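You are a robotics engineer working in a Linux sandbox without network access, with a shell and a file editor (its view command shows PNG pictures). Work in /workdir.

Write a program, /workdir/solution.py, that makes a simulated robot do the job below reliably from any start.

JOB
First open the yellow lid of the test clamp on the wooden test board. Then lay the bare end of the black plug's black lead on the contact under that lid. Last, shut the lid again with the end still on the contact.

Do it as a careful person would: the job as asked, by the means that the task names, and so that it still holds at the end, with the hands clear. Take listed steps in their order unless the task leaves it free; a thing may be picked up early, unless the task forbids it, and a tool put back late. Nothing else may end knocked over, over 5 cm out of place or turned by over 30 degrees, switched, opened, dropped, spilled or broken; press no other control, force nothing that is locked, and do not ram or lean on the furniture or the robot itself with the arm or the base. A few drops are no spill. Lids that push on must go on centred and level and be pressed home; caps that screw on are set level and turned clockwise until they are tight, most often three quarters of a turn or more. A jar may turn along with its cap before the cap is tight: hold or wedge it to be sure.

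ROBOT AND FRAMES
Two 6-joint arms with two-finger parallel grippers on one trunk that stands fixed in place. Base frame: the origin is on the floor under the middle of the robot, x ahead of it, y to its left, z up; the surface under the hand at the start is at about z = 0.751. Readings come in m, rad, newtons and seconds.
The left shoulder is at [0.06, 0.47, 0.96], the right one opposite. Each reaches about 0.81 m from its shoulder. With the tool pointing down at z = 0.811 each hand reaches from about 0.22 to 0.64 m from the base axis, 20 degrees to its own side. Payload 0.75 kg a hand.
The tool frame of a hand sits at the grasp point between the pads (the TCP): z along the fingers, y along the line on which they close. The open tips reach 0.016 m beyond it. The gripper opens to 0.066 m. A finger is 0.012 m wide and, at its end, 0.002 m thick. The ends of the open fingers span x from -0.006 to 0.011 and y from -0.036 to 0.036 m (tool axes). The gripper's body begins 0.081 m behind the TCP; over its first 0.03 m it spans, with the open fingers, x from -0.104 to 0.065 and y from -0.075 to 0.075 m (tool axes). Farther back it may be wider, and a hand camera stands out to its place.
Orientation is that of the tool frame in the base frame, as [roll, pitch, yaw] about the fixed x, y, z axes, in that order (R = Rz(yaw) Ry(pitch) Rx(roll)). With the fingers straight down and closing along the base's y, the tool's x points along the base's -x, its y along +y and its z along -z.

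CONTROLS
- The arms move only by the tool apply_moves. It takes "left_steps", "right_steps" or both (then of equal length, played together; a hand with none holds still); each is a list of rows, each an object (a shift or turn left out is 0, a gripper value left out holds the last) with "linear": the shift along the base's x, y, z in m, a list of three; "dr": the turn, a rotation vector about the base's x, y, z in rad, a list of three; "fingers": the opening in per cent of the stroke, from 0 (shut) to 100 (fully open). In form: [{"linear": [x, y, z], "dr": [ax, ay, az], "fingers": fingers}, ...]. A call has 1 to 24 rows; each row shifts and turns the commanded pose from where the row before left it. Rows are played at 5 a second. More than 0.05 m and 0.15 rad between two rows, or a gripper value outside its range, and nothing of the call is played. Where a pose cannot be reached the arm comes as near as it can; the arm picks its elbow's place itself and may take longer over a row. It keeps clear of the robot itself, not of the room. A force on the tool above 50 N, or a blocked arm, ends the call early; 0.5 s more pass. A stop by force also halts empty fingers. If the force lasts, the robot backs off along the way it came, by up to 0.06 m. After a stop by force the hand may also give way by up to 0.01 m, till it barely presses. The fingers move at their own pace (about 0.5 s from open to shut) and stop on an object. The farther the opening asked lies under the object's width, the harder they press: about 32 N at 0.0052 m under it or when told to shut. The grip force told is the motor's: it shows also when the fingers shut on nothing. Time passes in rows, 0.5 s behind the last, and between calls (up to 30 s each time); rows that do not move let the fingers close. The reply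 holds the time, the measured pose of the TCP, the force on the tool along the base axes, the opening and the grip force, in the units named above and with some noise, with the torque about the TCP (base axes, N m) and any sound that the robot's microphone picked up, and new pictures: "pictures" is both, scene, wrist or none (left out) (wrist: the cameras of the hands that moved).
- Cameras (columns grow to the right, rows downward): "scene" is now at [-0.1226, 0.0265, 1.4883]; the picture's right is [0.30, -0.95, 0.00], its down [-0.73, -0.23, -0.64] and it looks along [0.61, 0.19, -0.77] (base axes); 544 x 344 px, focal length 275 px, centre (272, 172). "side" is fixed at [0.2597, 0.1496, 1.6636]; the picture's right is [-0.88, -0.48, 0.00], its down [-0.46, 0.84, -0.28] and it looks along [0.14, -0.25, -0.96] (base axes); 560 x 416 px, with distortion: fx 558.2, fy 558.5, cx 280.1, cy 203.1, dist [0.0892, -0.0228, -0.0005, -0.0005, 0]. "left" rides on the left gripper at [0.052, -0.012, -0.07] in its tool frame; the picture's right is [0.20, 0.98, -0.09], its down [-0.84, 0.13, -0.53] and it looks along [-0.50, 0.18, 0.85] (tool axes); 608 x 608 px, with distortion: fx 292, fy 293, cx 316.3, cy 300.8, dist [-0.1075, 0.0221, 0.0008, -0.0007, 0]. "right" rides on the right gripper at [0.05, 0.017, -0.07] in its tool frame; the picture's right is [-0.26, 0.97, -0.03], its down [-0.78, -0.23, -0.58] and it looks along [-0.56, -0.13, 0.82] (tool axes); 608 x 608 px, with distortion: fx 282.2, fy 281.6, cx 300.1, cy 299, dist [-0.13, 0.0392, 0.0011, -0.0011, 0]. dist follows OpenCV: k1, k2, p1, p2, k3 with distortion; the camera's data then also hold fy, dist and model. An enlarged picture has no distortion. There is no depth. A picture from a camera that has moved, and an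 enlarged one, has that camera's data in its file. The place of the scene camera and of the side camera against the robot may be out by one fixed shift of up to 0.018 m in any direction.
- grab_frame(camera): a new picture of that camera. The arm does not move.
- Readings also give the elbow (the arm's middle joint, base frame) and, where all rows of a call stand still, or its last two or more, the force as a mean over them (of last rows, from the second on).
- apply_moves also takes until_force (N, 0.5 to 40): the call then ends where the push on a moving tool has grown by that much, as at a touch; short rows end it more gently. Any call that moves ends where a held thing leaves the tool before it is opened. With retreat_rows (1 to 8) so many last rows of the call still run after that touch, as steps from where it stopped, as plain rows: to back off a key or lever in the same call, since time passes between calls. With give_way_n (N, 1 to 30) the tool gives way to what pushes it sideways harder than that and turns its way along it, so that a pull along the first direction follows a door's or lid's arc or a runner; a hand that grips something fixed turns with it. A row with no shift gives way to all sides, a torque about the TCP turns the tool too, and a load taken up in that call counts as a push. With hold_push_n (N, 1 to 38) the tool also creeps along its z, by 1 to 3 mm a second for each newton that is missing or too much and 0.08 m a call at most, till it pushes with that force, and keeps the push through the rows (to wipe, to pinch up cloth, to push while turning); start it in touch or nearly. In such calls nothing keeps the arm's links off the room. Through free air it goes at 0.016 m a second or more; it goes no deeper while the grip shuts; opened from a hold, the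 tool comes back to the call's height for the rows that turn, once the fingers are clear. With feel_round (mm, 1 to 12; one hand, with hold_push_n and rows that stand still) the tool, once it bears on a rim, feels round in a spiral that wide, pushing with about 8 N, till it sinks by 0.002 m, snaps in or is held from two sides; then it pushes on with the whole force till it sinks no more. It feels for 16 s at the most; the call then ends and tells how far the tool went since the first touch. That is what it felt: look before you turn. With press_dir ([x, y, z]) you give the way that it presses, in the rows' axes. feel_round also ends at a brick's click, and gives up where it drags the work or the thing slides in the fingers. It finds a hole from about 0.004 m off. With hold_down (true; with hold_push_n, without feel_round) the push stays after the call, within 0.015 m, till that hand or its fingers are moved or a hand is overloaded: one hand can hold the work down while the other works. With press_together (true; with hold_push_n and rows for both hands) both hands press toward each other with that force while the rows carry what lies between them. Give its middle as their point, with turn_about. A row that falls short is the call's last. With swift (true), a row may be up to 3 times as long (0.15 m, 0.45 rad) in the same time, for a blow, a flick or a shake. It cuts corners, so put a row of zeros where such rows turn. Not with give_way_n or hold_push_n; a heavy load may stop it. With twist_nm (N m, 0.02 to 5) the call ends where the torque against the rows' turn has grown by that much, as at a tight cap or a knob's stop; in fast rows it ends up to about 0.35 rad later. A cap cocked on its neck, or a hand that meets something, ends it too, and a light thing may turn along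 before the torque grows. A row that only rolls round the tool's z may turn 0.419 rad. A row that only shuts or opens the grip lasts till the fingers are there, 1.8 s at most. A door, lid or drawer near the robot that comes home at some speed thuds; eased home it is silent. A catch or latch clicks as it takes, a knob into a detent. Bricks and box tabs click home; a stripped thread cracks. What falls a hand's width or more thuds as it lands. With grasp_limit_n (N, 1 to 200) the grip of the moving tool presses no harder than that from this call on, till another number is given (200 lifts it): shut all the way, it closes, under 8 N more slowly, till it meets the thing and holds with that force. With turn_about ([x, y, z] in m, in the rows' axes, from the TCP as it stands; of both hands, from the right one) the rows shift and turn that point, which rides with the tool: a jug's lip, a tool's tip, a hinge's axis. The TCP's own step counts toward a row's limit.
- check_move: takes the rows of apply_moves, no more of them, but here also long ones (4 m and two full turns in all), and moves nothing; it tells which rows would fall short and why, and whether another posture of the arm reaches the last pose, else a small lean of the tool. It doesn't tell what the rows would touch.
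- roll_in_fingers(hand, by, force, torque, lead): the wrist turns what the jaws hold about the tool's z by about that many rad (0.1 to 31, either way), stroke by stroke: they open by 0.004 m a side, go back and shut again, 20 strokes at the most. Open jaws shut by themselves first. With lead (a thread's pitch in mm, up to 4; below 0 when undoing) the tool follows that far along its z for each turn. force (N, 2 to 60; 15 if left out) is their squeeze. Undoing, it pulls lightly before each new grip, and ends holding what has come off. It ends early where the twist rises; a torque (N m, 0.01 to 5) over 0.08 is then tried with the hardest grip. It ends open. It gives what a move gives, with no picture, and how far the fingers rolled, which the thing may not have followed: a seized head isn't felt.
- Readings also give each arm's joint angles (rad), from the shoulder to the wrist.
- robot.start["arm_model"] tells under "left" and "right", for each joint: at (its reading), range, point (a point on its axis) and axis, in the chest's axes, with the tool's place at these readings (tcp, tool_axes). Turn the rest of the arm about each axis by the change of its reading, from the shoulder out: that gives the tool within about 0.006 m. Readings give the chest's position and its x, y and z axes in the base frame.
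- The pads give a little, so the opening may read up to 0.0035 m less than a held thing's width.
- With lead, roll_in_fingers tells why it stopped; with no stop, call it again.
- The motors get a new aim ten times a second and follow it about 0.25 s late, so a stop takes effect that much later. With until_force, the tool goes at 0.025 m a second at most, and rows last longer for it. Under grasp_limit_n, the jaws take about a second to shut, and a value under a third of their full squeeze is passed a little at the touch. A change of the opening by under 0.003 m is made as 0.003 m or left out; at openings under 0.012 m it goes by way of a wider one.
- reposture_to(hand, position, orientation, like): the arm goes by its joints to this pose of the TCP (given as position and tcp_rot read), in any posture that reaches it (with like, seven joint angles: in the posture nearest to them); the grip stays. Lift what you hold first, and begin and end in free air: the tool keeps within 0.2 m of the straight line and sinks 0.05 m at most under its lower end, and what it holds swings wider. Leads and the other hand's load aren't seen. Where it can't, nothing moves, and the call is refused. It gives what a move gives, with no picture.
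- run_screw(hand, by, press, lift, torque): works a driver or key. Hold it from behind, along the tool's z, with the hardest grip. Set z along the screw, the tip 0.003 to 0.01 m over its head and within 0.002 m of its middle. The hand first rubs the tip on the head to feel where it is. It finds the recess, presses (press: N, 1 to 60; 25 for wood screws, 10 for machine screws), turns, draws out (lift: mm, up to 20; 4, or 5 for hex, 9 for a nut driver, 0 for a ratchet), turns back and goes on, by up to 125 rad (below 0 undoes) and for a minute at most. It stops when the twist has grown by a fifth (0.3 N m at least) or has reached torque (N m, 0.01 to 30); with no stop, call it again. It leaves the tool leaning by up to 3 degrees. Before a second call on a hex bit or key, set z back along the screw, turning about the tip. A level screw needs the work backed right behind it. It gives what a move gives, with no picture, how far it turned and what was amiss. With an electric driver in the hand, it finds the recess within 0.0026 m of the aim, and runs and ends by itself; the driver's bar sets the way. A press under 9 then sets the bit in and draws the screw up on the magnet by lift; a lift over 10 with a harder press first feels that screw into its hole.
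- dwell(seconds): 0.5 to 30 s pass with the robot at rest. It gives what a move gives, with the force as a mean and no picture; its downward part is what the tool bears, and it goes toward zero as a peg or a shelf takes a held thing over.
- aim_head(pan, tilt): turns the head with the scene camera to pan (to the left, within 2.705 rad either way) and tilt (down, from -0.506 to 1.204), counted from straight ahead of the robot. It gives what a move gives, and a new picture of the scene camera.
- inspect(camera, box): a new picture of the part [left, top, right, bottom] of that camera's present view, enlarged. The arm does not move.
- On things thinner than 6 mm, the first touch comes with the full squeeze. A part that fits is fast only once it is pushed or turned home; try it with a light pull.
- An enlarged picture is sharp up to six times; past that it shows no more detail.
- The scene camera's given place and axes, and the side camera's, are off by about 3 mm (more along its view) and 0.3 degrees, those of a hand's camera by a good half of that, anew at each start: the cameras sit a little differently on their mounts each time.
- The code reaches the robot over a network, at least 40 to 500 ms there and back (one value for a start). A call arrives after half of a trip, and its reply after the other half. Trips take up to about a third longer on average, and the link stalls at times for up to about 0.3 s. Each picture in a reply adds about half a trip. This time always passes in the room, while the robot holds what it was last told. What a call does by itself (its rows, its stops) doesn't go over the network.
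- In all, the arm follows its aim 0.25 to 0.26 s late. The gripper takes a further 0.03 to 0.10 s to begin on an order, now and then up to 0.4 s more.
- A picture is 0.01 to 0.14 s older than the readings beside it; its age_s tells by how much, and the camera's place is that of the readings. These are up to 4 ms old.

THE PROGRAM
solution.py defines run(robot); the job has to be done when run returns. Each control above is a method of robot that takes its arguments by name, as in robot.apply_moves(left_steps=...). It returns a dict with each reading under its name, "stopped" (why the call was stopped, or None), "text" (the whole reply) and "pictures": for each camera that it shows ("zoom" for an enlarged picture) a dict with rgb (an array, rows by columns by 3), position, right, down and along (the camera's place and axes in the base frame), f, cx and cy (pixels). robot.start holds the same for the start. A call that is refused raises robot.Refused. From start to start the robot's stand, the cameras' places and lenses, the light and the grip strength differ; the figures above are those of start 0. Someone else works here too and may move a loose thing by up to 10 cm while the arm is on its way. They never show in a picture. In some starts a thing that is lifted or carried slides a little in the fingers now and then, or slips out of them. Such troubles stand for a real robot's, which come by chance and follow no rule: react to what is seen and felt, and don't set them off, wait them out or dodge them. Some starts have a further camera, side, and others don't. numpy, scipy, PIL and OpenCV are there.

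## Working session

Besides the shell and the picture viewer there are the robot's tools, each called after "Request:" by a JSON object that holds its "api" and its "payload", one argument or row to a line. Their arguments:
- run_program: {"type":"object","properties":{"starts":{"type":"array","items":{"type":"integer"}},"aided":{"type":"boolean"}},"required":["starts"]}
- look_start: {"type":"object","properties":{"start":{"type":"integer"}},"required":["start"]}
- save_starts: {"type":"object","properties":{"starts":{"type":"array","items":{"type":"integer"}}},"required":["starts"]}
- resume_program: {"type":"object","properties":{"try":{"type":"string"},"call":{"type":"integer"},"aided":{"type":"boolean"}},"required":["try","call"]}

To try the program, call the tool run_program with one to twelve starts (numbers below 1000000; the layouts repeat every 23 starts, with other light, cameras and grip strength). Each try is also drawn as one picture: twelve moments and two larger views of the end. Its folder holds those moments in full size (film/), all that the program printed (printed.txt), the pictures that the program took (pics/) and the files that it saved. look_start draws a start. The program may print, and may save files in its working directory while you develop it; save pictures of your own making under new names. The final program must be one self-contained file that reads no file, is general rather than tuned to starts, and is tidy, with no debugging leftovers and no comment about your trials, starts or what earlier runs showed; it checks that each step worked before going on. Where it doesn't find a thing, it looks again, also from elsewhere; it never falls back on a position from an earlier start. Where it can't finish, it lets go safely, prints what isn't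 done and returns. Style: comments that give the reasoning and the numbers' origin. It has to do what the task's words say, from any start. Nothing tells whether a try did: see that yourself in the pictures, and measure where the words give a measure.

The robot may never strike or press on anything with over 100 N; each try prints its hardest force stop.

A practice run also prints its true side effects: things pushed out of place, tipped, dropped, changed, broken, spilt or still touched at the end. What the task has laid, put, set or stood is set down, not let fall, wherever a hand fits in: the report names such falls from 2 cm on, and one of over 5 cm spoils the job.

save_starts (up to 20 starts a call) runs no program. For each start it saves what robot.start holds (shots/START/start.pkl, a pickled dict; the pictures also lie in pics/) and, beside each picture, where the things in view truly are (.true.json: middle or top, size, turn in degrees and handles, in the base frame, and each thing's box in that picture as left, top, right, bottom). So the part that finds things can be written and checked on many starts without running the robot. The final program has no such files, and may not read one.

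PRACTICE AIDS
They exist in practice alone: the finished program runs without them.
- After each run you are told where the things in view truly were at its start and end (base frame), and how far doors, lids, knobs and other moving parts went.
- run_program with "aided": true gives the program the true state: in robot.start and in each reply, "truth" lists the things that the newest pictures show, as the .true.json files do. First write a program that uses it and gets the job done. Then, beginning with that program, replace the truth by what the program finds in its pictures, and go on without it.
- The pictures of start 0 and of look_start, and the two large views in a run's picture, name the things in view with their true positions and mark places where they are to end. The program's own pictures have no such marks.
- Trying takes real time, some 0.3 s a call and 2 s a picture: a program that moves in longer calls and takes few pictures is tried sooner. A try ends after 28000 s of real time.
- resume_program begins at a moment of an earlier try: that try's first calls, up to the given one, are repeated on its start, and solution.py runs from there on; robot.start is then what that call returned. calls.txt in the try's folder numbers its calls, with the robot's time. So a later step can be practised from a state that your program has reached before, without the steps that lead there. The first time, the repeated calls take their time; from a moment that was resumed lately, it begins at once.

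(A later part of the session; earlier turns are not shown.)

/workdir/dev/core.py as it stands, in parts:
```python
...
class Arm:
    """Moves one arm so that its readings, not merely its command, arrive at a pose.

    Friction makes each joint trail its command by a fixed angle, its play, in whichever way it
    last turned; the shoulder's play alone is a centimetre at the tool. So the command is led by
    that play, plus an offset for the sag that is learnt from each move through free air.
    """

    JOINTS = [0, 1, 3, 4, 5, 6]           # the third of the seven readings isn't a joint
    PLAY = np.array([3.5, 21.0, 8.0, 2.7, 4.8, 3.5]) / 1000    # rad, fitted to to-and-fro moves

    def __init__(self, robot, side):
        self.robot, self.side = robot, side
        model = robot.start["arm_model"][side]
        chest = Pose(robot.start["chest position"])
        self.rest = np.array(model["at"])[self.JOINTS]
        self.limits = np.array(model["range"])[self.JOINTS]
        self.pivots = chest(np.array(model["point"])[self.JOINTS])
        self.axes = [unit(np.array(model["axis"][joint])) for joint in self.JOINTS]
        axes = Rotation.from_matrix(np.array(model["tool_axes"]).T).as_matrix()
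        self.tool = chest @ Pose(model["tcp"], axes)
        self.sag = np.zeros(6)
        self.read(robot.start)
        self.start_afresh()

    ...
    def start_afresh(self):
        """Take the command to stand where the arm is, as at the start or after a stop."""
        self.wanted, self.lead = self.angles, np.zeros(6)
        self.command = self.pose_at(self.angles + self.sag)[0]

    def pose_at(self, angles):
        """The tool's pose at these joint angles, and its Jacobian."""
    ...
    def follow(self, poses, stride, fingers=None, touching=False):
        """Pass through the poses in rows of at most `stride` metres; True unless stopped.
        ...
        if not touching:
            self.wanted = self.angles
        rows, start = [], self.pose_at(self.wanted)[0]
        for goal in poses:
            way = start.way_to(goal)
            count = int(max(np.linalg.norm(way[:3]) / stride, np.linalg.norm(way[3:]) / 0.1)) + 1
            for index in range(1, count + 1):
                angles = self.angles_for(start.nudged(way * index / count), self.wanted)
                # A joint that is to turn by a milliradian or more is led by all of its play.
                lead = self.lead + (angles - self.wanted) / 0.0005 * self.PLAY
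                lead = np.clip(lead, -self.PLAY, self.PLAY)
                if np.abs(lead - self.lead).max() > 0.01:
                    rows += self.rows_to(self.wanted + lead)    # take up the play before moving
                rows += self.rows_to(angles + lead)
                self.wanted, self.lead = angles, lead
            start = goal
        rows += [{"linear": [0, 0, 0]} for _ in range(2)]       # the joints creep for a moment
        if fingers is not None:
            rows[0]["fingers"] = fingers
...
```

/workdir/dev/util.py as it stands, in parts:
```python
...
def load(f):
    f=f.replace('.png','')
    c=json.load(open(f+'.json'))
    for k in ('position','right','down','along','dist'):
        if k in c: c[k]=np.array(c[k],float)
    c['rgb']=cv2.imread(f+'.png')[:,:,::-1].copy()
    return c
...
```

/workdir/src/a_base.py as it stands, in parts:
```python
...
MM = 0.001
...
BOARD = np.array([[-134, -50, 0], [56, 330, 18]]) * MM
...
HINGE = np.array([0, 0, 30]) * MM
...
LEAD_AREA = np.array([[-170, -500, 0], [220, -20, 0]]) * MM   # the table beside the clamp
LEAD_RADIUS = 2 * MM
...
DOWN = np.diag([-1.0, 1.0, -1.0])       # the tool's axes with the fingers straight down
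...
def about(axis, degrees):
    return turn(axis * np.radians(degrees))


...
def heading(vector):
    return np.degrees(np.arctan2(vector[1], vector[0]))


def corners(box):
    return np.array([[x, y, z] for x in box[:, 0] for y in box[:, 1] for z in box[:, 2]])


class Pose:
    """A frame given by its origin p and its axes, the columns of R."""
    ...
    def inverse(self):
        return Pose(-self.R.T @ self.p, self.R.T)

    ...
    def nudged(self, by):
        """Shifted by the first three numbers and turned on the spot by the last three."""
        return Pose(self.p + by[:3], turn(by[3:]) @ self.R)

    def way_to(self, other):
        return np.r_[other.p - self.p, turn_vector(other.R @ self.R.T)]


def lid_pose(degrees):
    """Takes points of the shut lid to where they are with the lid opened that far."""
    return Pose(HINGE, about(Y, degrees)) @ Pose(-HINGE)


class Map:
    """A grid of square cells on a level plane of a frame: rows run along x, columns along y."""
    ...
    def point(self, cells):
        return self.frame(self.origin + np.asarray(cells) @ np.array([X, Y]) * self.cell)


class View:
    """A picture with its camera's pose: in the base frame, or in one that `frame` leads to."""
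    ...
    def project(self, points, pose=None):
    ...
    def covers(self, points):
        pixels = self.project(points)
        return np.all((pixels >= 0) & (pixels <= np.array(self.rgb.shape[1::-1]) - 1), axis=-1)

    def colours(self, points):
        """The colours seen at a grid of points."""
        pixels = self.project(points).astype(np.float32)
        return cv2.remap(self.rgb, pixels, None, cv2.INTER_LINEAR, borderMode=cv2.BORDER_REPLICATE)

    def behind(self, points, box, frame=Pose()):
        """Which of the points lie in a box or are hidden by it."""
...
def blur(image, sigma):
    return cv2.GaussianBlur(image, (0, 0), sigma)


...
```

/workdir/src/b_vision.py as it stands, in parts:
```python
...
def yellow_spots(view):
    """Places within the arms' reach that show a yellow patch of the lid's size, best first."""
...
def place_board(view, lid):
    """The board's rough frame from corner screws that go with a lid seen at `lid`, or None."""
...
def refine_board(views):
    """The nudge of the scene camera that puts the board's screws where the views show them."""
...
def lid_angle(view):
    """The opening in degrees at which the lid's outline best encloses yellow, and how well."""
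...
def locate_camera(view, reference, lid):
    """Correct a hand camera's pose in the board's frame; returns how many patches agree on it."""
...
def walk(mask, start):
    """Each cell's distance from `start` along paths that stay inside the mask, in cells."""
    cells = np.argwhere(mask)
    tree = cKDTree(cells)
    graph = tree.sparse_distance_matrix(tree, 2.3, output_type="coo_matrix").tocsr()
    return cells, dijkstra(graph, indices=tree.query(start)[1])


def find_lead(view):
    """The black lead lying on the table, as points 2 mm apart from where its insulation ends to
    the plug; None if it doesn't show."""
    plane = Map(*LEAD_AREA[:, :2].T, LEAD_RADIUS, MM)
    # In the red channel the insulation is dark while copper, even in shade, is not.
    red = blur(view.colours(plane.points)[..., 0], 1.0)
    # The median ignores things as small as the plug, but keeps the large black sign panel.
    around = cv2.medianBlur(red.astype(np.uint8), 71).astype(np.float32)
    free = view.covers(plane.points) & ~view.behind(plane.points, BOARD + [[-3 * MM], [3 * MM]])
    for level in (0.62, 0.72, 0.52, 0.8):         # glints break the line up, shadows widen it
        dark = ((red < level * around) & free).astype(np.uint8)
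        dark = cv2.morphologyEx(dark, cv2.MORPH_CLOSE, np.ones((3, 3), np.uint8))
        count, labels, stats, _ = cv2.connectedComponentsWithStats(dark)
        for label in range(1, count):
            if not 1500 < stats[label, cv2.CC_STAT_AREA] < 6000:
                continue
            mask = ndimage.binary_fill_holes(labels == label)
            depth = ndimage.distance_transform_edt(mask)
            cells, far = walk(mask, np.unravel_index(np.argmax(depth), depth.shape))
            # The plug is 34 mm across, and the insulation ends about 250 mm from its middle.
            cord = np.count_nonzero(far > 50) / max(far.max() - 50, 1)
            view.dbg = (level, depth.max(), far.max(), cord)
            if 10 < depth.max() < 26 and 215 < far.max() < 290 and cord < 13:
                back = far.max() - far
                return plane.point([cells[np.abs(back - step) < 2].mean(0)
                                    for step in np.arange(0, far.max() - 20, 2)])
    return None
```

View /workdir/dev/m1.png

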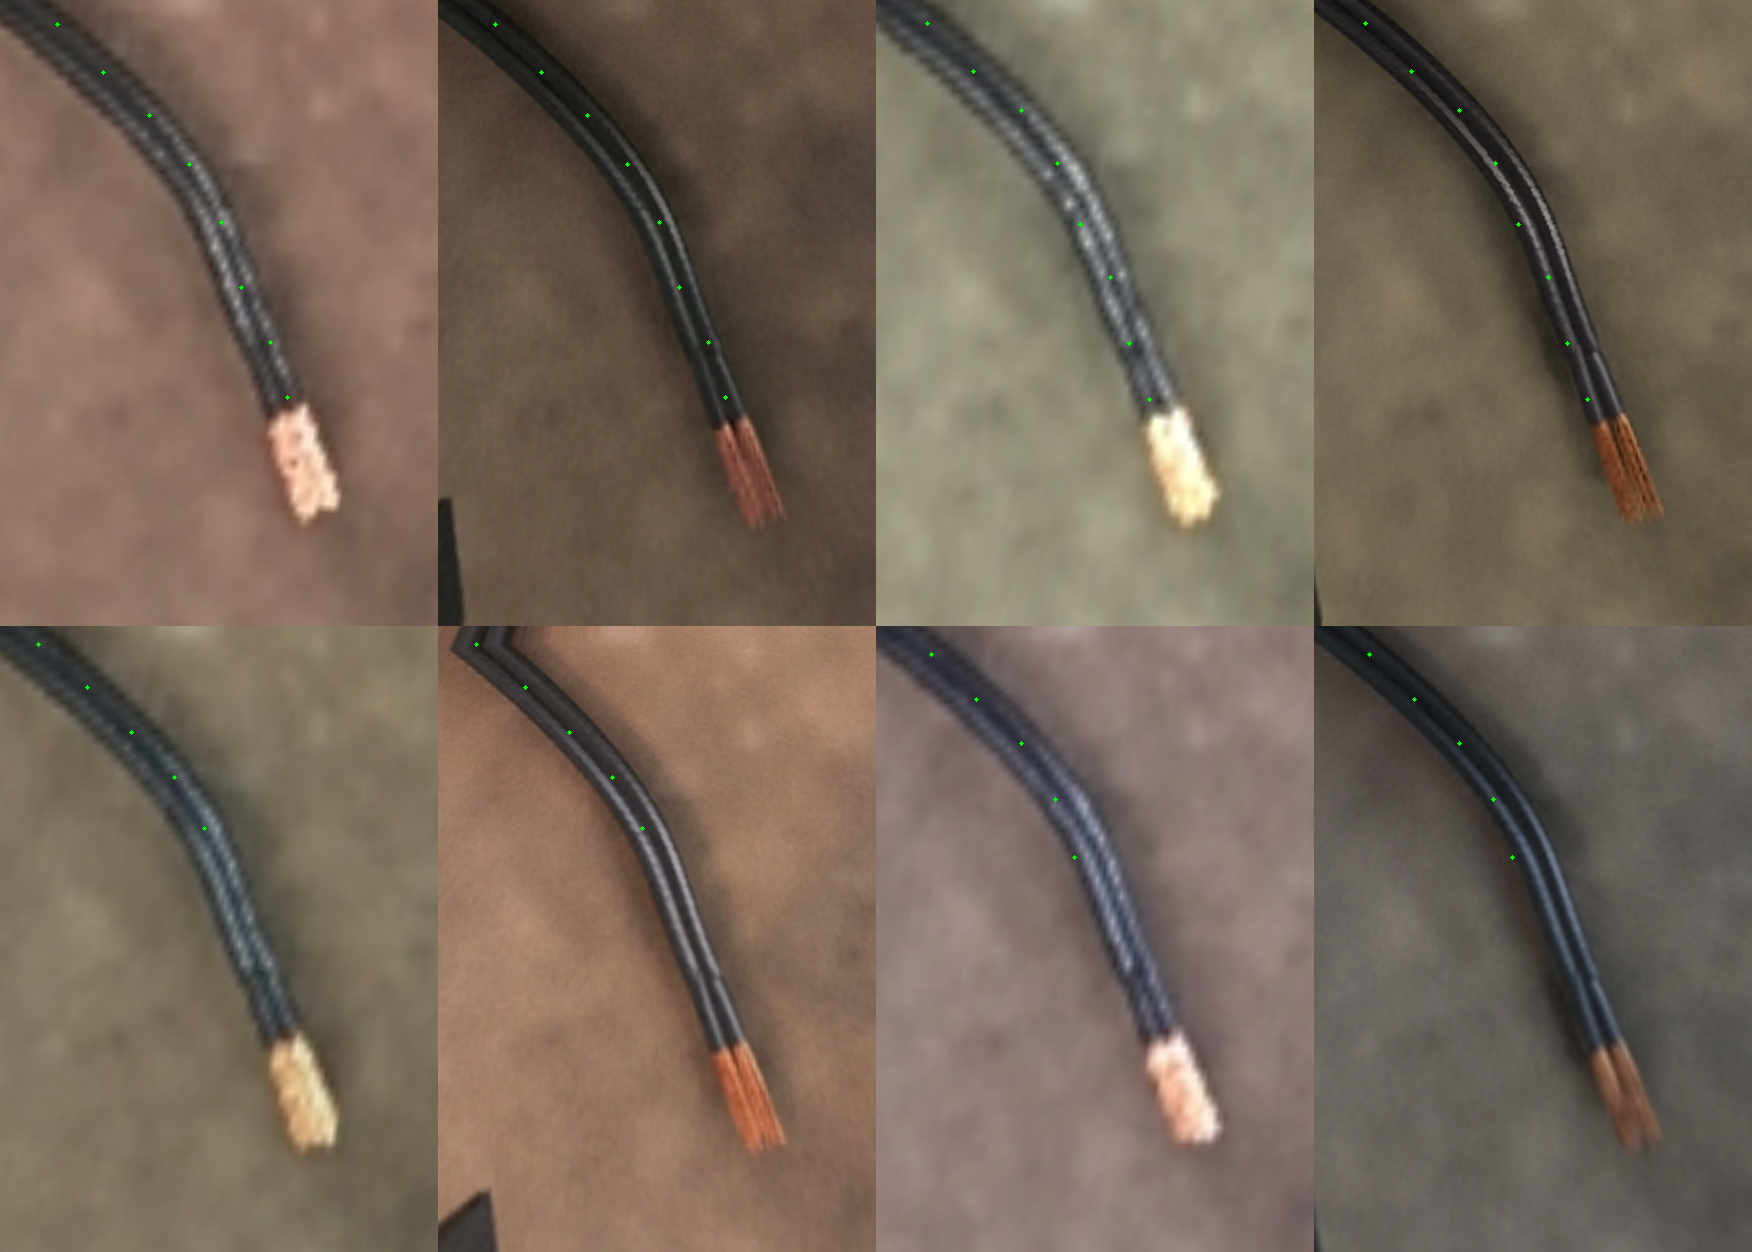

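```bash
cd /workdir; python3 - <<'E'
p='/workdir/src/b_vision.py';s=open(p).read()
s=s[:s.index('def find_lead')]+'''def against_table(view, plane):
    """Two maps: how much each cell looks like black insulation, and how much like copper."""
    rgb = blur(view.colours(plane.points), 0.7)
    # The median ignores things as small as the plug, but keeps the large black sign panel.
    table = cv2.medianBlur(rgb.astype(np.uint8), int(70 * MM / plane.cell) | 1)
    red, green, blue = cv2.split(np.log((rgb + 10) / (table + np.float32(10))))
    # Insulation is darker than the brownish table, and bluer even where it glints. Copper is
    # bright where it mirrors the light, and red where it doesn't.
    return np.clip(blue - 2 * red, -1, 1), np.clip(np.maximum(red, 2 * (red - green)), -1, 1)


def trace_lead(view):
    """The black lead on the table, as points 2 mm apart from near its free end to the plug."""
    plane = Map(*LEAD_AREA[:, :2].T, LEAD_RADIUS, MM)
    black = against_table(view, plane)[0]
    free = view.covers(plane.points) & ~view.behind(plane.points, BOARD + [[-3 * MM], [3 * MM]])
    for level in (0.45, 0.33, 0.6, 0.25):         # glints break the line up, shadows widen it
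        mask = ((black > level) & free).astype(np.uint8)
        mask = cv2.morphologyEx(mask, cv2.MORPH_CLOSE, np.ones((3, 3), np.uint8))
        count, labels, stats, _ = cv2.connectedComponentsWithStats(mask)
        for label in range(1, count):
            if not 1500 < stats[label, cv2.CC_STAT_AREA] < 6000:
                continue
            shape = labels == label
            depth = ndimage.distance_transform_edt(ndimage.binary_fill_holes(shape))
            cells, far = walk(shape, np.unravel_index(np.argmax(depth), depth.shape))
            # The plug is 34 mm across; the insulation is 7 mm wide and ends 250 mm from it.
            width = np.count_nonzero(far > 50) / max(far.max() - 50, 1)
            view.dbg = (level, depth.max(), far.max(), width)
            if 10 < depth.max() < 26 and 170 < far.max() < 290 and width < 14:
                back = far.max() - far
                return plane.point([cells[np.abs(back - step) < 2].mean(0)
                                    for step in np.arange(0, far.max() - 20, 2)])
    return None


def bar_contrast(image, start, stop, cell):
    """How far a 5 mm wide bar, from `start` to `stop` along the rows from each cell, stands out
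    from the strips on both of its sides."""
    def strip(left, right):
        reach = round(max(abs(start), abs(stop)) / cell)
        along, across = np.ogrid[-reach:reach + 1, -20:21]
        kernel = ((along * cell >= start) & (along * cell <= stop)
                  & (across * cell >= left) & (across * cell <= right)).astype(np.float32)
        return cv2.filter2D(image, -1, kernel / kernel.sum())

    sides = np.maximum(strip(-9 * MM, -5 * MM), strip(5 * MM, 9 * MM))
    return strip(-2.5 * MM, 2.5 * MM) - sides


def find_bare_end(view, near, toward):
    """Where the insulation meets the 17 mm of bare copper, as a frame whose x points to the tip.
    Looks round the point `near` for an end that heads roughly `toward`; None if none shows."""
    plane = Map((-0.075, 0.075), (-0.075, 0.075), 0, 0.5 * MM, Pose(near))
    maps = cv2.merge(against_table(view, plane)) * view.covers(plane.points)[..., None]
    middle = (np.array(plane.shape) - 1) / 2
    within = np.linalg.norm(plane.points - near, axis=-1) < 50 * MM
    best, end = 0.15, None
    for angle in toward + np.arange(-72, 73, 3):
        upright = cv2.warpAffine(maps, cv2.getRotationMatrix2D(middle, -angle, 1), plane.shape)
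        black = bar_contrast(upright[..., 0], -20 * MM, -0.5 * MM, plane.cell)
        copper = bar_contrast(upright[..., 1], 0.5 * MM, 16 * MM, plane.cell)
        score = np.sqrt(np.maximum(black, 0) * np.maximum(copper, 0)) * within
        if score.max() > best:
            offset = (np.unravel_index(np.argmax(score), score.shape) - middle) * plane.cell
            best, end = score.max(), Pose(near, about(Z, angle)) @ Pose([*offset, 0])
    view.dbg = best
    return end


'''
open(p,'w').write(s)
p='/workdir/src/c_arm.py';s=open(p).read()
s=s.replace("""        self.sag = np.zeros(6)
""","""        self.sag = self.SAG.copy()
""")
s=s.replace("""fitted to to-and-fro moves
""","""fitted to to-and-fro moves
    SAG = np.array([0, -36.0, 0, 0, 0, 0]) / 1000              # from the same fit
""")
s=s.replace("""        self.wanted, self.lead = self.angles, np.zeros(6)
        self.command = self.pose_at(self.angles + self.sag)[0]
""","""        self.command, self.wanted = self.pose, self.angles
        self.lead = np.clip(-self.sag, -self.PLAY, self.PLAY)
""")
s=s.replace("""                # A joint that is to turn by a milliradian or more is led by all of its play.
                lead = self.lead + (angles - self.wanted) / 0.0005 * self.PLAY
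""","""                # A turn of one encoder step (1.5 mrad) or more is led by all of the play.
                lead = self.lead + (angles - self.wanted) / 0.0015 * 2 * self.PLAY
""")
open(p,'w').write(s)
E
sh dev/build.sh; cat > dev/t3.py <<'E'
import sys,time;sys.path.insert(0,'dev')
from util import save,tile,pickle
from core import *
np.set_printoptions(linewidth=200,suppress=True,precision=1)
for s in (1,2,3,5,7,9,33,38):
    D=pickle.load(open(f'runs/006_start{s}/d.pkl','rb'));T=D['T']
    sp=yellow_spots(View(D['wide']))
    B=place_board(View(D['board']),sp[0])
    vs=[View(D[k],B.inverse()) for k in('board','clamp')]
    n=refine_board(vs);B=View(D['board']).pose@vs[0].pose.nudged(n).inverse()
    v=View(D['table'],B.inverse());t=time.time();l=trace_lead(v);d=v.dbg
    e=find_bare_end(v,l[0],heading(l[0]-l[12]))
    print(s,np.array(d),l[0]*1000,round(heading(l[0]-l[12])),e.p*1000,round(heading(e.R[:,0])),v.dbg,round(time.time()-t,1))
E
python3 dev/t3.py
cat > src/d_job.py <<'E'
# ---------------------------------------------------------------------------------- the job

def lean(yaw, pitch, roll=0):
    """Tool axes with the fingers `pitch` degrees off straight down, toward the heading `yaw`."""
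    return about(Z, yaw) @ about(Y, -pitch) @ DOWN @ about(Z, roll)


def mm(x, y, z):
    return np.array([x, y, z]) * MM


TIPS = mm(2, 0, 16)


class Job:
    def __init__(self, robot):
        self.robot = robot
        self.arm = Arm(robot, "right")
        self.board = Pose()
        self.offset, self.twist = np.zeros(3), np.eye(3)

    def enlarge(self, points):
        wide = View(self.wide, self.board.inverse())
        pixels = wide.project(points)
        low = np.maximum(pixels.min(0), 0)
        high = np.minimum(pixels.max(0) + 1, wide.rgb.shape[1::-1])
        reply = self.robot.inspect(camera="scene", box=[int(edge) for edge in (*low, *high)])
        return View(reply["pictures"]["zoom"], self.board.inverse())

    def find_board(self):
        self.wide = self.robot.aim_head(pan=-0.1, tilt=0.88)["pictures"]["scene"]
        for spot in yellow_spots(View(self.wide)):
            whole = self.enlarge(spot + corners(np.array([mm(-150, -90, -30), mm(150, 370, -30)])))
            frame = place_board(whole, spot)
            if frame is None:
                continue
            self.board, camera = frame, whole.pose
            whole.pose = frame.inverse() @ camera
            nudge = refine_board([whole, self.enlarge(corners(BOARD + [[-0.02], [0.02]]))])
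            self.board = camera @ whole.pose.nudged(nudge).inverse()
            return

    def look_at_clamp(self):
        self.reference = self.enlarge(corners(np.array([mm(-150, -200, 10), mm(135, 170, 10)])))
        self.lid, score = lid_angle(self.reference)
        print("lid", self.lid, score)

    def reading_for(self, point, axes, tip):
        pose = Pose(point, axes) @ Pose(-tip)
        return self.board @ Pose(pose.p - self.offset, pose.R @ self.twist.T)

    def hand(self):
        read = self.board.inverse() @ self.arm.pose
        return Pose(read.p + self.offset, read.R @ self.twist)

    def move(self, points, axes, tip=TIPS, stride=0.02, **how):
        done = self.arm.follow([self.reading_for(point, axes, tip) for point in points], stride, **how)
        print("  to", (points[-1] / MM).round(), "off", ((self.hand()(tip) - points[-1]) / MM).round(1), self.arm.width, self.robot.note())
        return done

    def settle(self, point, axes, tip=TIPS, within=2 * MM, **how):
        for _ in range(4):
            self.move([point], axes, tip, stride=0.01, **how)
            if np.linalg.norm(self.hand()(tip) - point) < within:
                break

    def fix_hand(self):
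        picture = self.robot.grab_frame(camera="right")["pictures"]["right"]
        view = View(picture, self.arm.pose.inverse())
        mount, view.pose = view.pose, self.hand() @ view.pose
        count = locate_camera(view, self.reference, self.lid)
        true, read = view.pose @ mount.inverse(), self.board.inverse() @ self.arm.pose
        print("fix", count, (self.hand().way_to(true) * np.r_[[1000] * 3, [57.3] * 3]).round(1))
        if count >= 35:
            self.offset, self.twist = true.p - read.p, read.R.T @ true.R
            return view

    def park(self):
        self.move([mm(-60, -300, 330)], lean(30, 10))

    def open_lid(self):
        axes, tip = lean(20, 50, -90), mm(2, 33, 16)
        self.move([mm(-140, -20, 130)], axes, tip, fingers=100)
        self.move([mm(-130, 0, 90)], axes, tip)
        self.fix_hand()
        under = lid_pose(self.lid)(mm(-87, 0, 27))
        self.settle(under + mm(-30, 0, 8), axes, tip)
        self.fix_hand()
        self.settle(under + mm(-20, 0, 0), axes, tip)
        self.move([under], axes, tip, stride=0.005, touching=True)
        self.robot.grab_frame(camera="right")
        angles = np.linspace(self.lid, 103, 18)
        for part in np.split(angles, 6):
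            self.move([lid_pose(a)(mm(-87, 0, 37)) for a in part], axes, tip, stride=0.006, touching=True)
            self.robot.grab_frame(camera="right")
        self.move([mm(-40, -10, 130), mm(-70, -60, 200)], axes, tip)
        self.park()
        self.look_at_clamp()

    def lay_lead(self):
        self.enlarge(corners(np.array([mm(-100, -90, 27), mm(0, 50, 27)])))
        lead = trace_lead(self.enlarge(corners(LEAD_AREA)))
        close = self.enlarge(lead[0] + corners(np.array([mm(-80, -80, 0), mm(80, 80, 0)])))
        end = find_bare_end(close, lead[0], heading(lead[0] - lead[12]))
        print("end", end.p, heading(end.R[:, 0]))
        axes, spot = lean(heading(end.R[:, 0]), 22), end(mm(-8, 0, 0)) * [1, 1, 0]
        self.move([spot + mm(0, 0, 90)], axes)
        self.fix_hand()
        self.settle(spot + mm(0, 0, 30), axes)
        self.fix_hand()
        self.settle(spot + mm(0, 0, 15), axes, fingers=35)
        for height in (8, 4, 2, 0, -2, -4):
            self.move([spot + mm(0, 0, height)], axes, stride=0.004, touching=True)
        self.robot.grab_frame(camera="right")
        self.move([spot + mm(0, 0, -4)], axes, fingers=0, touching=True)
        self.move([spot + mm(0, 0, -4)], axes, fingers=0, touching=True)
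        self.robot.grab_frame(camera="right")
        self.move([spot + mm(-15, -10, 55)], axes, stride=0.01)
        self.robot.grab_frame(camera="right")
        axes = lean(75, 22)
        self.move([mm(-44, -90, 60)], axes, stride=0.01)
        self.move([mm(-44, -30, 60)], axes, stride=0.01)
        self.fix_hand()
        self.settle(mm(-44, -6, 45), axes)
        self.enlarge(corners(np.array([mm(-100, -90, 27), mm(0, 50, 27)])))
        self.enlarge(corners(LEAD_AREA))
        for height in (35, 31, 29, 27, 25):
            self.move([mm(-44, -6, height)], axes, stride=0.004, touching=True)
        self.enlarge(corners(np.array([mm(-100, -90, 27), mm(0, 50, 27)])))
        self.move([mm(-44, -6, 25)], axes, fingers=25, touching=True)
        self.robot.grab_frame(camera="right")
        self.move([mm(-44, -10, 50), mm(-60, -60, 150)], axes, stride=0.01)
        self.park()
        self.enlarge(corners(np.array([mm(-100, -90, 27), mm(0, 50, 27)])))
        self.look_at_clamp()

    def shut_lid(self):
        axes, tip = lean(85, 45), mm(2, -33, 16)
        self.move([mm(0, -70, 130)], axes, tip, fingers=100)
        self.fix_hand()
        self.settle(mm(42, -55, 100), axes, tip)
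        self.move([mm(42, -15, 97)], axes, tip, stride=0.01)
        self.robot.grab_frame(camera="right")
        angles = np.linspace(self.lid, -4, 18)
        for part in np.split(angles, 6):
            self.move([lid_pose(a)(mm(-66, -15, 42)) for a in part], axes, tip, stride=0.006, touching=True)
        self.robot.grab_frame(camera="right")
        self.move([mm(-66, -40, 100)], axes, tip)
        self.park()
        self.look_at_clamp()
        self.enlarge(corners(np.array([mm(-100, -90, 27), mm(0, 50, 27)])))


def run(robot):
    job = Job(robot)
    Arm(robot, "left").follow([Pose([0.28, 0.36, 1.12], DOWN)], 0.04)
    job.arm.follow([Pose([0.3, -0.36, 1.12], DOWN)], 0.04)
    job.find_board()
    job.look_at_clamp()
    job.open_lid()
    job.lay_lead()
    job.shut_lid()
E
cat > dev/tail.py <<'E'


class Spy:
    def __init__(s,robot):
        s.robot=robot;s.start=robot.start;s.Refused=robot.Refused;s.log=[('start',{},{k:v for k,v in robot.start.items() if k!='pictures'})];s.T={};s.B=None;s.see(robot.start)
    def see(s,r):
        if 'right_force' in r: s.r=r
        for t in r.get('truth') or []: s.T[t['name']]=t
        if s.B is None and s.T: s.B=Pose(np.array(s.T['test clamp lid']['pivot'])-HINGE,about(Z,s.T['test clamp contact']['yaw']+90)).inverse()
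    def note(s):
        o='#%d F%s'%(len(s.log)-1,np.round(s.r['right_force']).astype(int))
        o+=''.join(' '+l for l in s.r['text'].split('\n') if 'sound' in l or 'hear' in l)
        if s.T:
            e=s.T['black lead end'];o+=' lid %s end %s %s %s'%(s.T['test clamp lid']['now'],(s.B(e['centre'])*1000).round().astype(int),e['yaw'],e['tilt'])
        return o
    def __getattr__(s,n):
        def f(**k):
            r=getattr(s.robot,n)(**k);s.log.append((n,k,r));s.see(r);return r
        return f
_run=run
def run(robot):
    import pickle
    spy=Spy(robot)
    try: _run(spy)
    finally: pickle.dump(spy.log,open('log.pkl','wb'))
E
cat > dev/build.sh <<'E'
cd /workdir; cat src/a_base.py src/b_vision.py src/c_arm.py src/d_job.py > dev/core.py; cat dev/core.py dev/tail.py > solution.py
E
sh dev/build.sh
```

```text
1 [  0.5  17.9 248.1   9.3] [  63.4 -135.7    2. ] 23 [  66.1 -134.3    2. ] 17 0.45690575 2.1
2 [  0.5  17.5 250.1   9.2] [  63.5 -134.8    2. ] 21 [  65.4 -134.3    2. ] 15 0.47059643 2.3
3 [  0.5  17.9 249.5   9.7] [  63.9 -134.7    2. ] 19 [  64.7 -134.     2. ] 16 0.5007511 2.0
5 [  0.5  18.4 249.8   9.1] [  64.1 -136.4    2. ] 17 [  66.  -134.3    2. ] 17 0.43772596 2.3
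7 [  0.5  18.7 248.7   9.8] [  63.1 -134.7    2. ] 20 [  65.4 -133.5    2. ] 17 0.5336682 2.0
9 [  0.5  18.7 249.7   9.6] [  63.7 -134.8    2. ] 20 [  66.1 -134.2    2. ] 14 0.5005115 2.0
33 [  0.5  17.5 247.9   9.3] [  63.6 -134.2    2. ] 20 [  65.  -133.8    2. ] 17 0.5420773 1.9
38 [  0.5  17.7 249.4   9.1] [  63.5 -134.9    2. ] 20 [  65.9 -134.2    2. ] 17 0.48156384 2.3
```

Request:
{"api": "run_program", "payload": {
  "starts": [8],
  "aided": true
}}

```text
start 8: the program ran to its end; ended at 137 s after 86 calls; force stops 0; side effects: none; picture: runs/007_start8/film.png
truly, at the start (base frame, m): test clamp lid middle [0.449, -0.011, 0.783], turned to -0.0 degrees (shut 0.0, open 100.0); black lead end middle [0.56, -0.144, 0.748], turned 20.0 degrees; test clamp contact top [0.436, -0.011, 0.773], turned -90.0 degrees; blackened bulb middle [0.454, 0.099, 0.835], turned -90.0 degrees; breaker switch middle [0.448, 0.269, 0.815], turned to -28.0 degrees (shut -28.0, open 28.0); black plug lead middle [0.479, -0.226, 0.749]; black plug middle [0.442, -0.352, 0.753], turned 180.0 degrees; white lead end middle [0.466, 0.375, 0.748], turned -98.0 degrees; white plug middle [0.41, 0.418, 0.753], turned 180.0 degrees
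truly, at the end (base frame, m): test clamp lid middle [0.449, -0.011, 0.783], turned to 0.0 degrees (shut 0.0, open 100.0); black lead end middle [0.452, -0.016, 0.775], turned 58.0 degrees; test clamp contact top [0.436, -0.011, 0.773], turned -90.0 degrees; black plug middle [0.447, -0.262, 0.753], turned -165.0 degrees; black plug lead middle [0.43, -0.13, 0.761]; breaker switch middle [0.448, 0.269, 0.815], turned to -28.0 degrees (shut -28.0, open 28.0); white plug middle [0.41, 0.418, 0.753], turned 180.0 degrees; white lead end middle [0.466, 0.375, 0.748], turned -98.0 degrees; blackened bulb middle [0.454, 0.099, 0.835], turned -90.0 degrees; white plug lead middle [0.452, 0.492, 0.749]
truly, parts that move: test clamp lid turns from 0 (shut) to 100 (open) degrees: -0 at the start, -0 to 100 on the way, 0 at the end; breaker switch turns from -28 (shut) to 28 (open) degrees: -28 at the start, -28 to -28 on the way, -28 at the end; lighter key slides from 0 (shut) to 4 (open) mm: -0 at the start, -0 to -0 on the way, -0 at the end
0 8] lid 91.4 end [  70 -134    2] 16.0 1
  to [  43. -146.   55.] off [-0.7  0.2 -1.7] 0.0051 #51 F[16 12 -8] lid 91.4 end [  48 -142   51] 16.0 2
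  to [-44. -90.  60.] off [-0.3  0.7  2.9] 0.0051 #53 F[-7 -7 -6] lid 91.4 end [-38 -82  64] 75.0 1
  to [-44. -30.  60.] off [-0.4 -0.3 -3.1] 0.0051 #54 F[-15 -15   2] lid 91.4 end [-38 -23  58] 75.0 1
fix 167 [ 6.4  1.6  1.2  2.1 -1.8 -0.4]
  to [-44.  -6.  45.] off [0.2 0.6 0.9] 0.0051 #56 F[-16 -17   2] lid 91.4 end [-45   0  45] 75.0 2
  to [-44.  -6.  35.] off [-2.5  0.8 -0. ] 0.0051 #59 F[2 4 5] lid 91.4 end [-47   1  34] 75.0 2
  to [-44.  -6.  31.] off [-2.8  0.9 -0.4] 0.0051 #60 F[2 2 6] lid 91.4 end [-47   1  30] 75.0 2
  to [-44.  -6.  29.] off [-2.6  1.2  1.1] 0.0051 #61 F[2 3 6] lid 91.4 end [-47   1  29] 75.0 2
  to [-44.  -6.  27.] off [-1.8  1.8  2.7] 0.0051 #62 F[2 2 8] lid 91.4 end [-47   1  29] 75.0 1
  to [-44.  -6.  25.] off [-1.2  2.7  4.5] 0.0051 #63 F[2 2 9] lid 91.4 end [-46   2  29] 75.0 1
  to [-44.  -6.  25.] off [-2.2  3.4  4.2] 0.0158 #65 F[-3 -2 11] lid 91.4 end [-44  -2  34] 66.0 12
  to [-60. -60. 150.] off [ 0.8 -1.  -0.2] 0.0161 #67 F[16 16 -3] lid 91.4 end [-40  -6  35] 57.0 14
  to [ -60. -300.  330.] off [2.9 0.6 7.3] 0.0161 #68 F[ 4  2 -5] lid 91.4 end [-40  -6  35] 57.0 14
lid 90.5 0.15765177408854167
  to [  0. -70. 130.] off [-5.9 -2.4 -8.9] 0.0659 #71 F[-14  -9   3] lid 91.4 end [-40  -6  35] 57.0 14
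fix 293 [ 2.2 -0.5  0.4  0.2 -1.8 -1.3]
  to [ 42. -55. 100.] off [ 0.3 -0.3 -1.6] 0.0659 #73 F[-18 -10   2] lid 91.4 end [-40  -6  35] 57.0 14
  to [ 42. -15.  97.] off [-1.  -0.2 -2.1] 0.0659 #74 F[-18 -14   3] lid 91.4 end [-40  -6  35] 57.0 14
  to [ -0. -15.  97.] off [ 1.9 -1.2  1.2] 0.0659 #76 F[18 13 -7] lid 80.4 end [-40  -6  35] 57.0 14
  to [-20. -15.  94.] off [ 1.3 -1.   2.1] 0.0659 #77 F[17 12 -7] lid 62.7 end [-40  -6  35] 57.0 14
  to [-37. -15.  86.] off [ 0.6 -1.3  2.4] 0.0659 #78 F[16 12 -8] lid 45.5 end [-40  -6  35] 57.0 14
  to [-52. -15.  73.] off [ 0.2 -1.9  2.9] 0.0659 #79 F[4 1 5] lid 28.4 end [-40  -6  35] 57.0 14
  to [-62. -15.  56.] off [ 0.7 -2.6  2.9] 0.0659 #80 F[4 2 5] lid 11.1 end [-40  -5  33] 57.0 13
  to [-67. -15.  37.] off [ 2.7 -1.5 10.6] 0.0659 #81 F[-2 -2 10] heard: click lid 0.6 end [-39  -5  29] 57.0 1
  to [-66. -40. 100.] off [ 1.4 -2.5  3.7] 0.0659 #83 F[12 12 -9] lid 0.0 end [-39  -5  29] 58.0 0
  to [ -60. -300.  330.] off [2.1 8.7 1. ] 0.0659 #84 F[-14  -5 -11] lid 0.0 end [-39  -5  29] 58.0 0
lid 0.0 0.16690596094671287
```

```bash
cd /workdir && ls && cat src/a_base.py && cat dev/build.sh dev/tail.py
```

```text
dev
pics
runs
shots
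solution.py
src
start0
import numpy as np
import cv2
from scipy import ndimage
from scipy.optimize import least_squares
from scipy.sparse.csgraph import dijkstra
from scipy.spatial import cKDTree
from scipy.spatial.transform import Rotation

MM = 0.001

# The board's frame has its origin on the table under the middle of the lid's hinge, x from the
# tab to the hinge, y toward the bulb and z up. Its sizes were triangulated from enlarged pictures.
BOARD = np.array([[-134, -50, 0], [56, 330, 18]]) * MM
BOARD_SCREWS = np.array([[-122, -38, 19], [44, -38, 19], [-122, 318, 19], [44, 318, 19]]) * MM
CLAMP_BASE = np.array([[-83, -35, 18], [7, 35, 26]]) * MM
CONTACT = np.array([[-80, -20, 26], [-30, 20, 27]]) * MM
TRUNKING = np.array([[11, -10, 18], [27, 330, 28]]) * MM
BULB = np.array([[-70, 77, 18], [-4, 143, 142]]) * MM
HINGE = np.array([0, 0, 30]) * MM
LID_PLATE = np.array([[-82, -33, 32], [1, 33, 42]]) * MM      # with the lid shut
LID_TAB = np.array([[-97, -15, 38], [-79, 15, 44]]) * MM
LID_OPEN = 100.0                                              # degrees, at its stop
LEAD_AREA = np.array([[-170, -500, 0], [220, -20, 0]]) * MM   # the table beside the clamp
LEAD_RADIUS = 2 * MM
TABLE_HEIGHT = 0.751         # from the task; only a first guess, the board's screws correct it

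X, Y, Z = np.eye(3)
DOWN = np.diag([-1.0, 1.0, -1.0])       # the tool's axes with the fingers straight down


class Trouble(Exception):
    """A step can't be finished; the text says why."""


# ---------------------------------------------------------------------------------- geometry

def turn(vector):
    return cv2.Rodrigues(np.asarray(vector, float))[0]


def about(axis, degrees):
    return turn(axis * np.radians(degrees))


def turn_vector(matrix):
    return Rotation.from_matrix(matrix).as_rotvec()


def unit(vector):
    return vector / np.linalg.norm(vector)


def heading(vector):
    return np.degrees(np.arctan2(vector[1], vector[0]))


def corners(box):
    return np.array([[x, y, z] for x in box[:, 0] for y in box[:, 1] for z in box[:, 2]])


class Pose:
    """A frame given by its origin p and its axes, the columns of R."""

    def __init__(self, p=(0, 0, 0), R=np.eye(3)):
        self.p, self.R = np.array(p, float), np.array(R, float)

    def __call__(self, points):
        return np.asarray(points) @ self.R.T + self.p

    def __matmul__(self, other):
        return Pose(self(other.p), self.R @ other.R)

    def inverse(self):
        return Pose(-self.R.T @ self.p, self.R.T)

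    def shifted(self, by):
        return Pose(self.p + by, self.R)

    def nudged(self, by):
        """Shifted by the first three numbers and turned on the spot by the last three."""
        return Pose(self.p + by[:3], turn(by[3:]) @ self.R)

    def way_to(self, other):
        return np.r_[other.p - self.p, turn_vector(other.R @ self.R.T)]


def lid_pose(degrees):
    """Takes points of the shut lid to where they are with the lid opened that far."""
    return Pose(HINGE, about(Y, degrees)) @ Pose(-HINGE)


class Map:
    """A grid of square cells on a level plane of a frame: rows run along x, columns along y."""

    def __init__(self, xs, ys, z, cell, frame=Pose()):
        self.origin, self.cell, self.frame = np.array([xs[0], ys[0], z]), cell, frame
        self.shape = (round((xs[1] - xs[0]) / cell) + 1, round((ys[1] - ys[0]) / cell) + 1)
        self.points = self.point(np.indices(self.shape).transpose(1, 2, 0))

    def point(self, cells):
        return self.frame(self.origin + np.asarray(cells) @ np.array([X, Y]) * self.cell)


class View:
    """A picture with its camera's pose: in the base frame, or in one that `frame` leads to."""

    def __init__(self, picture, frame=Pose()):
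        axes = np.array([picture["right"], picture["down"], picture["along"]], float).T
        self.pose = frame @ Pose(picture["position"], Rotation.from_matrix(axes).as_matrix())
        self.rgb = np.asarray(picture["rgb"], np.float32)
        self.focal = np.array([picture["f"], picture.get("fy", picture["f"])])
        # The given centre counts from the picture's corner, arrays from the first pixel's middle.
        self.centre = np.array([picture["cx"], picture["cy"]]) - 0.5
        self.dist = np.array(picture.get("dist", np.zeros(5)), float)

    def project(self, points, pose=None):
        local = (pose or self.pose).inverse()(points)
        depth = np.maximum(local[..., 2], 1e-4)
        # Rays far outside the picture are cut short, where the lens formula would fold back.
        x, y = np.clip(local[..., 0] / depth, -3, 3), np.clip(local[..., 1] / depth, -3, 3)
        k1, k2, p1, p2, k3 = self.dist
        rr = np.minimum(x * x + y * y, 3.0)
        bend = 1 + rr * (k1 + rr * (k2 + rr * k3))
        bent = [x * bend + 2 * p1 * x * y + p2 * (rr + 2 * x * x),
                y * bend + 2 * p2 * x * y + p1 * (rr + 2 * y * y)]
        return np.stack(bent, -1) * self.focal + self.centre

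    def covers(self, points):
        pixels = self.project(points)
        return np.all((pixels >= 0) & (pixels <= np.array(self.rgb.shape[1::-1]) - 1), axis=-1)

    def colours(self, points):
        """The colours seen at a grid of points."""
        pixels = self.project(points).astype(np.float32)
        return cv2.remap(self.rgb, pixels, None, cv2.INTER_LINEAR, borderMode=cv2.BORDER_REPLICATE)

    def behind(self, points, box, frame=Pose()):
        """Which of the points lie in a box or are hidden by it."""
        into = frame.inverse()
        start = into(points)
        way = into(self.pose.p) - start + 1e-9
        first, second = (box[0] - start) / way, (box[1] - start) / way
        enters, leaves = np.minimum(first, second).max(-1), np.maximum(first, second).min(-1)
        return (enters < leaves) & (leaves > 1e-4) & (enters < 1)


def blur(image, sigma):
    return cv2.GaussianBlur(image, (0, 0), sigma)


def peaks(score, size, count):
    """The cells of the highest local maxima of a map, best first."""
    cells = np.argwhere((score == ndimage.maximum_filter(score, size)) & (score > 0))
    return cells[np.argsort(-score[tuple(cells.T)])[:count]]


def summit(score, cell):
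    """A maximum's place between the cells, from a parabola along each axis."""
    place = np.array(cell, float)
    for axis, step in enumerate(np.eye(score.ndim, dtype=int)):
        if 0 < cell[axis] < score.shape[axis] - 1:
            before, at, after = (score[tuple(cell + k * step)] for k in (-1, 0, 1))
            place[axis] += 0.5 * (after - before) / max(2 * at - before - after, 1e-9)
    return place


cd /workdir; cat src/a_base.py src/b_vision.py src/c_arm.py src/d_job.py > dev/core.py; cat dev/core.py dev/tail.py > solution.py


class Spy:
    def __init__(s,robot):
        s.robot=robot;s.start=robot.start;s.Refused=robot.Refused;s.log=[('start',{},{k:v for k,v in robot.start.items() if k!='pictures'})];s.T={};s.B=None;s.see(robot.start)
    def see(s,r):
        if 'right_force' in r: s.r=r
        for t in r.get('truth') or []: s.T[t['name']]=t
        if s.B is None and s.T: s.B=Pose(np.array(s.T['test clamp lid']['pivot'])-HINGE,about(Z,s.T['test clamp contact']['yaw']+90)).inverse()
    def note(s):
        o='#%d F%s'%(len(s.log)-1,np.round(s.r['right_force']).astype(int))
        o+=''.join(' '+l for l in s.r['text'].split('\n') if 'sound' in l or 'hear' in l)
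        if s.T:
            e=s.T['black lead end'];o+=' lid %s end %s %s %s'%(s.T['test clamp lid']['now'],(s.B(e['centre'])*1000).round().astype(int),e['yaw'],e['tilt'])
        return o
    def __getattr__(s,n):
        def f(**k):
            r=getattr(s.robot,n)(**k);s.log.append((n,k,r));s.see(r);return r
        return f
_run=run
def run(robot):
    import pickle
    spy=Spy(robot)
    try: _run(spy)
    finally: pickle.dump(spy.log,open('log.pkl','wb'))
```

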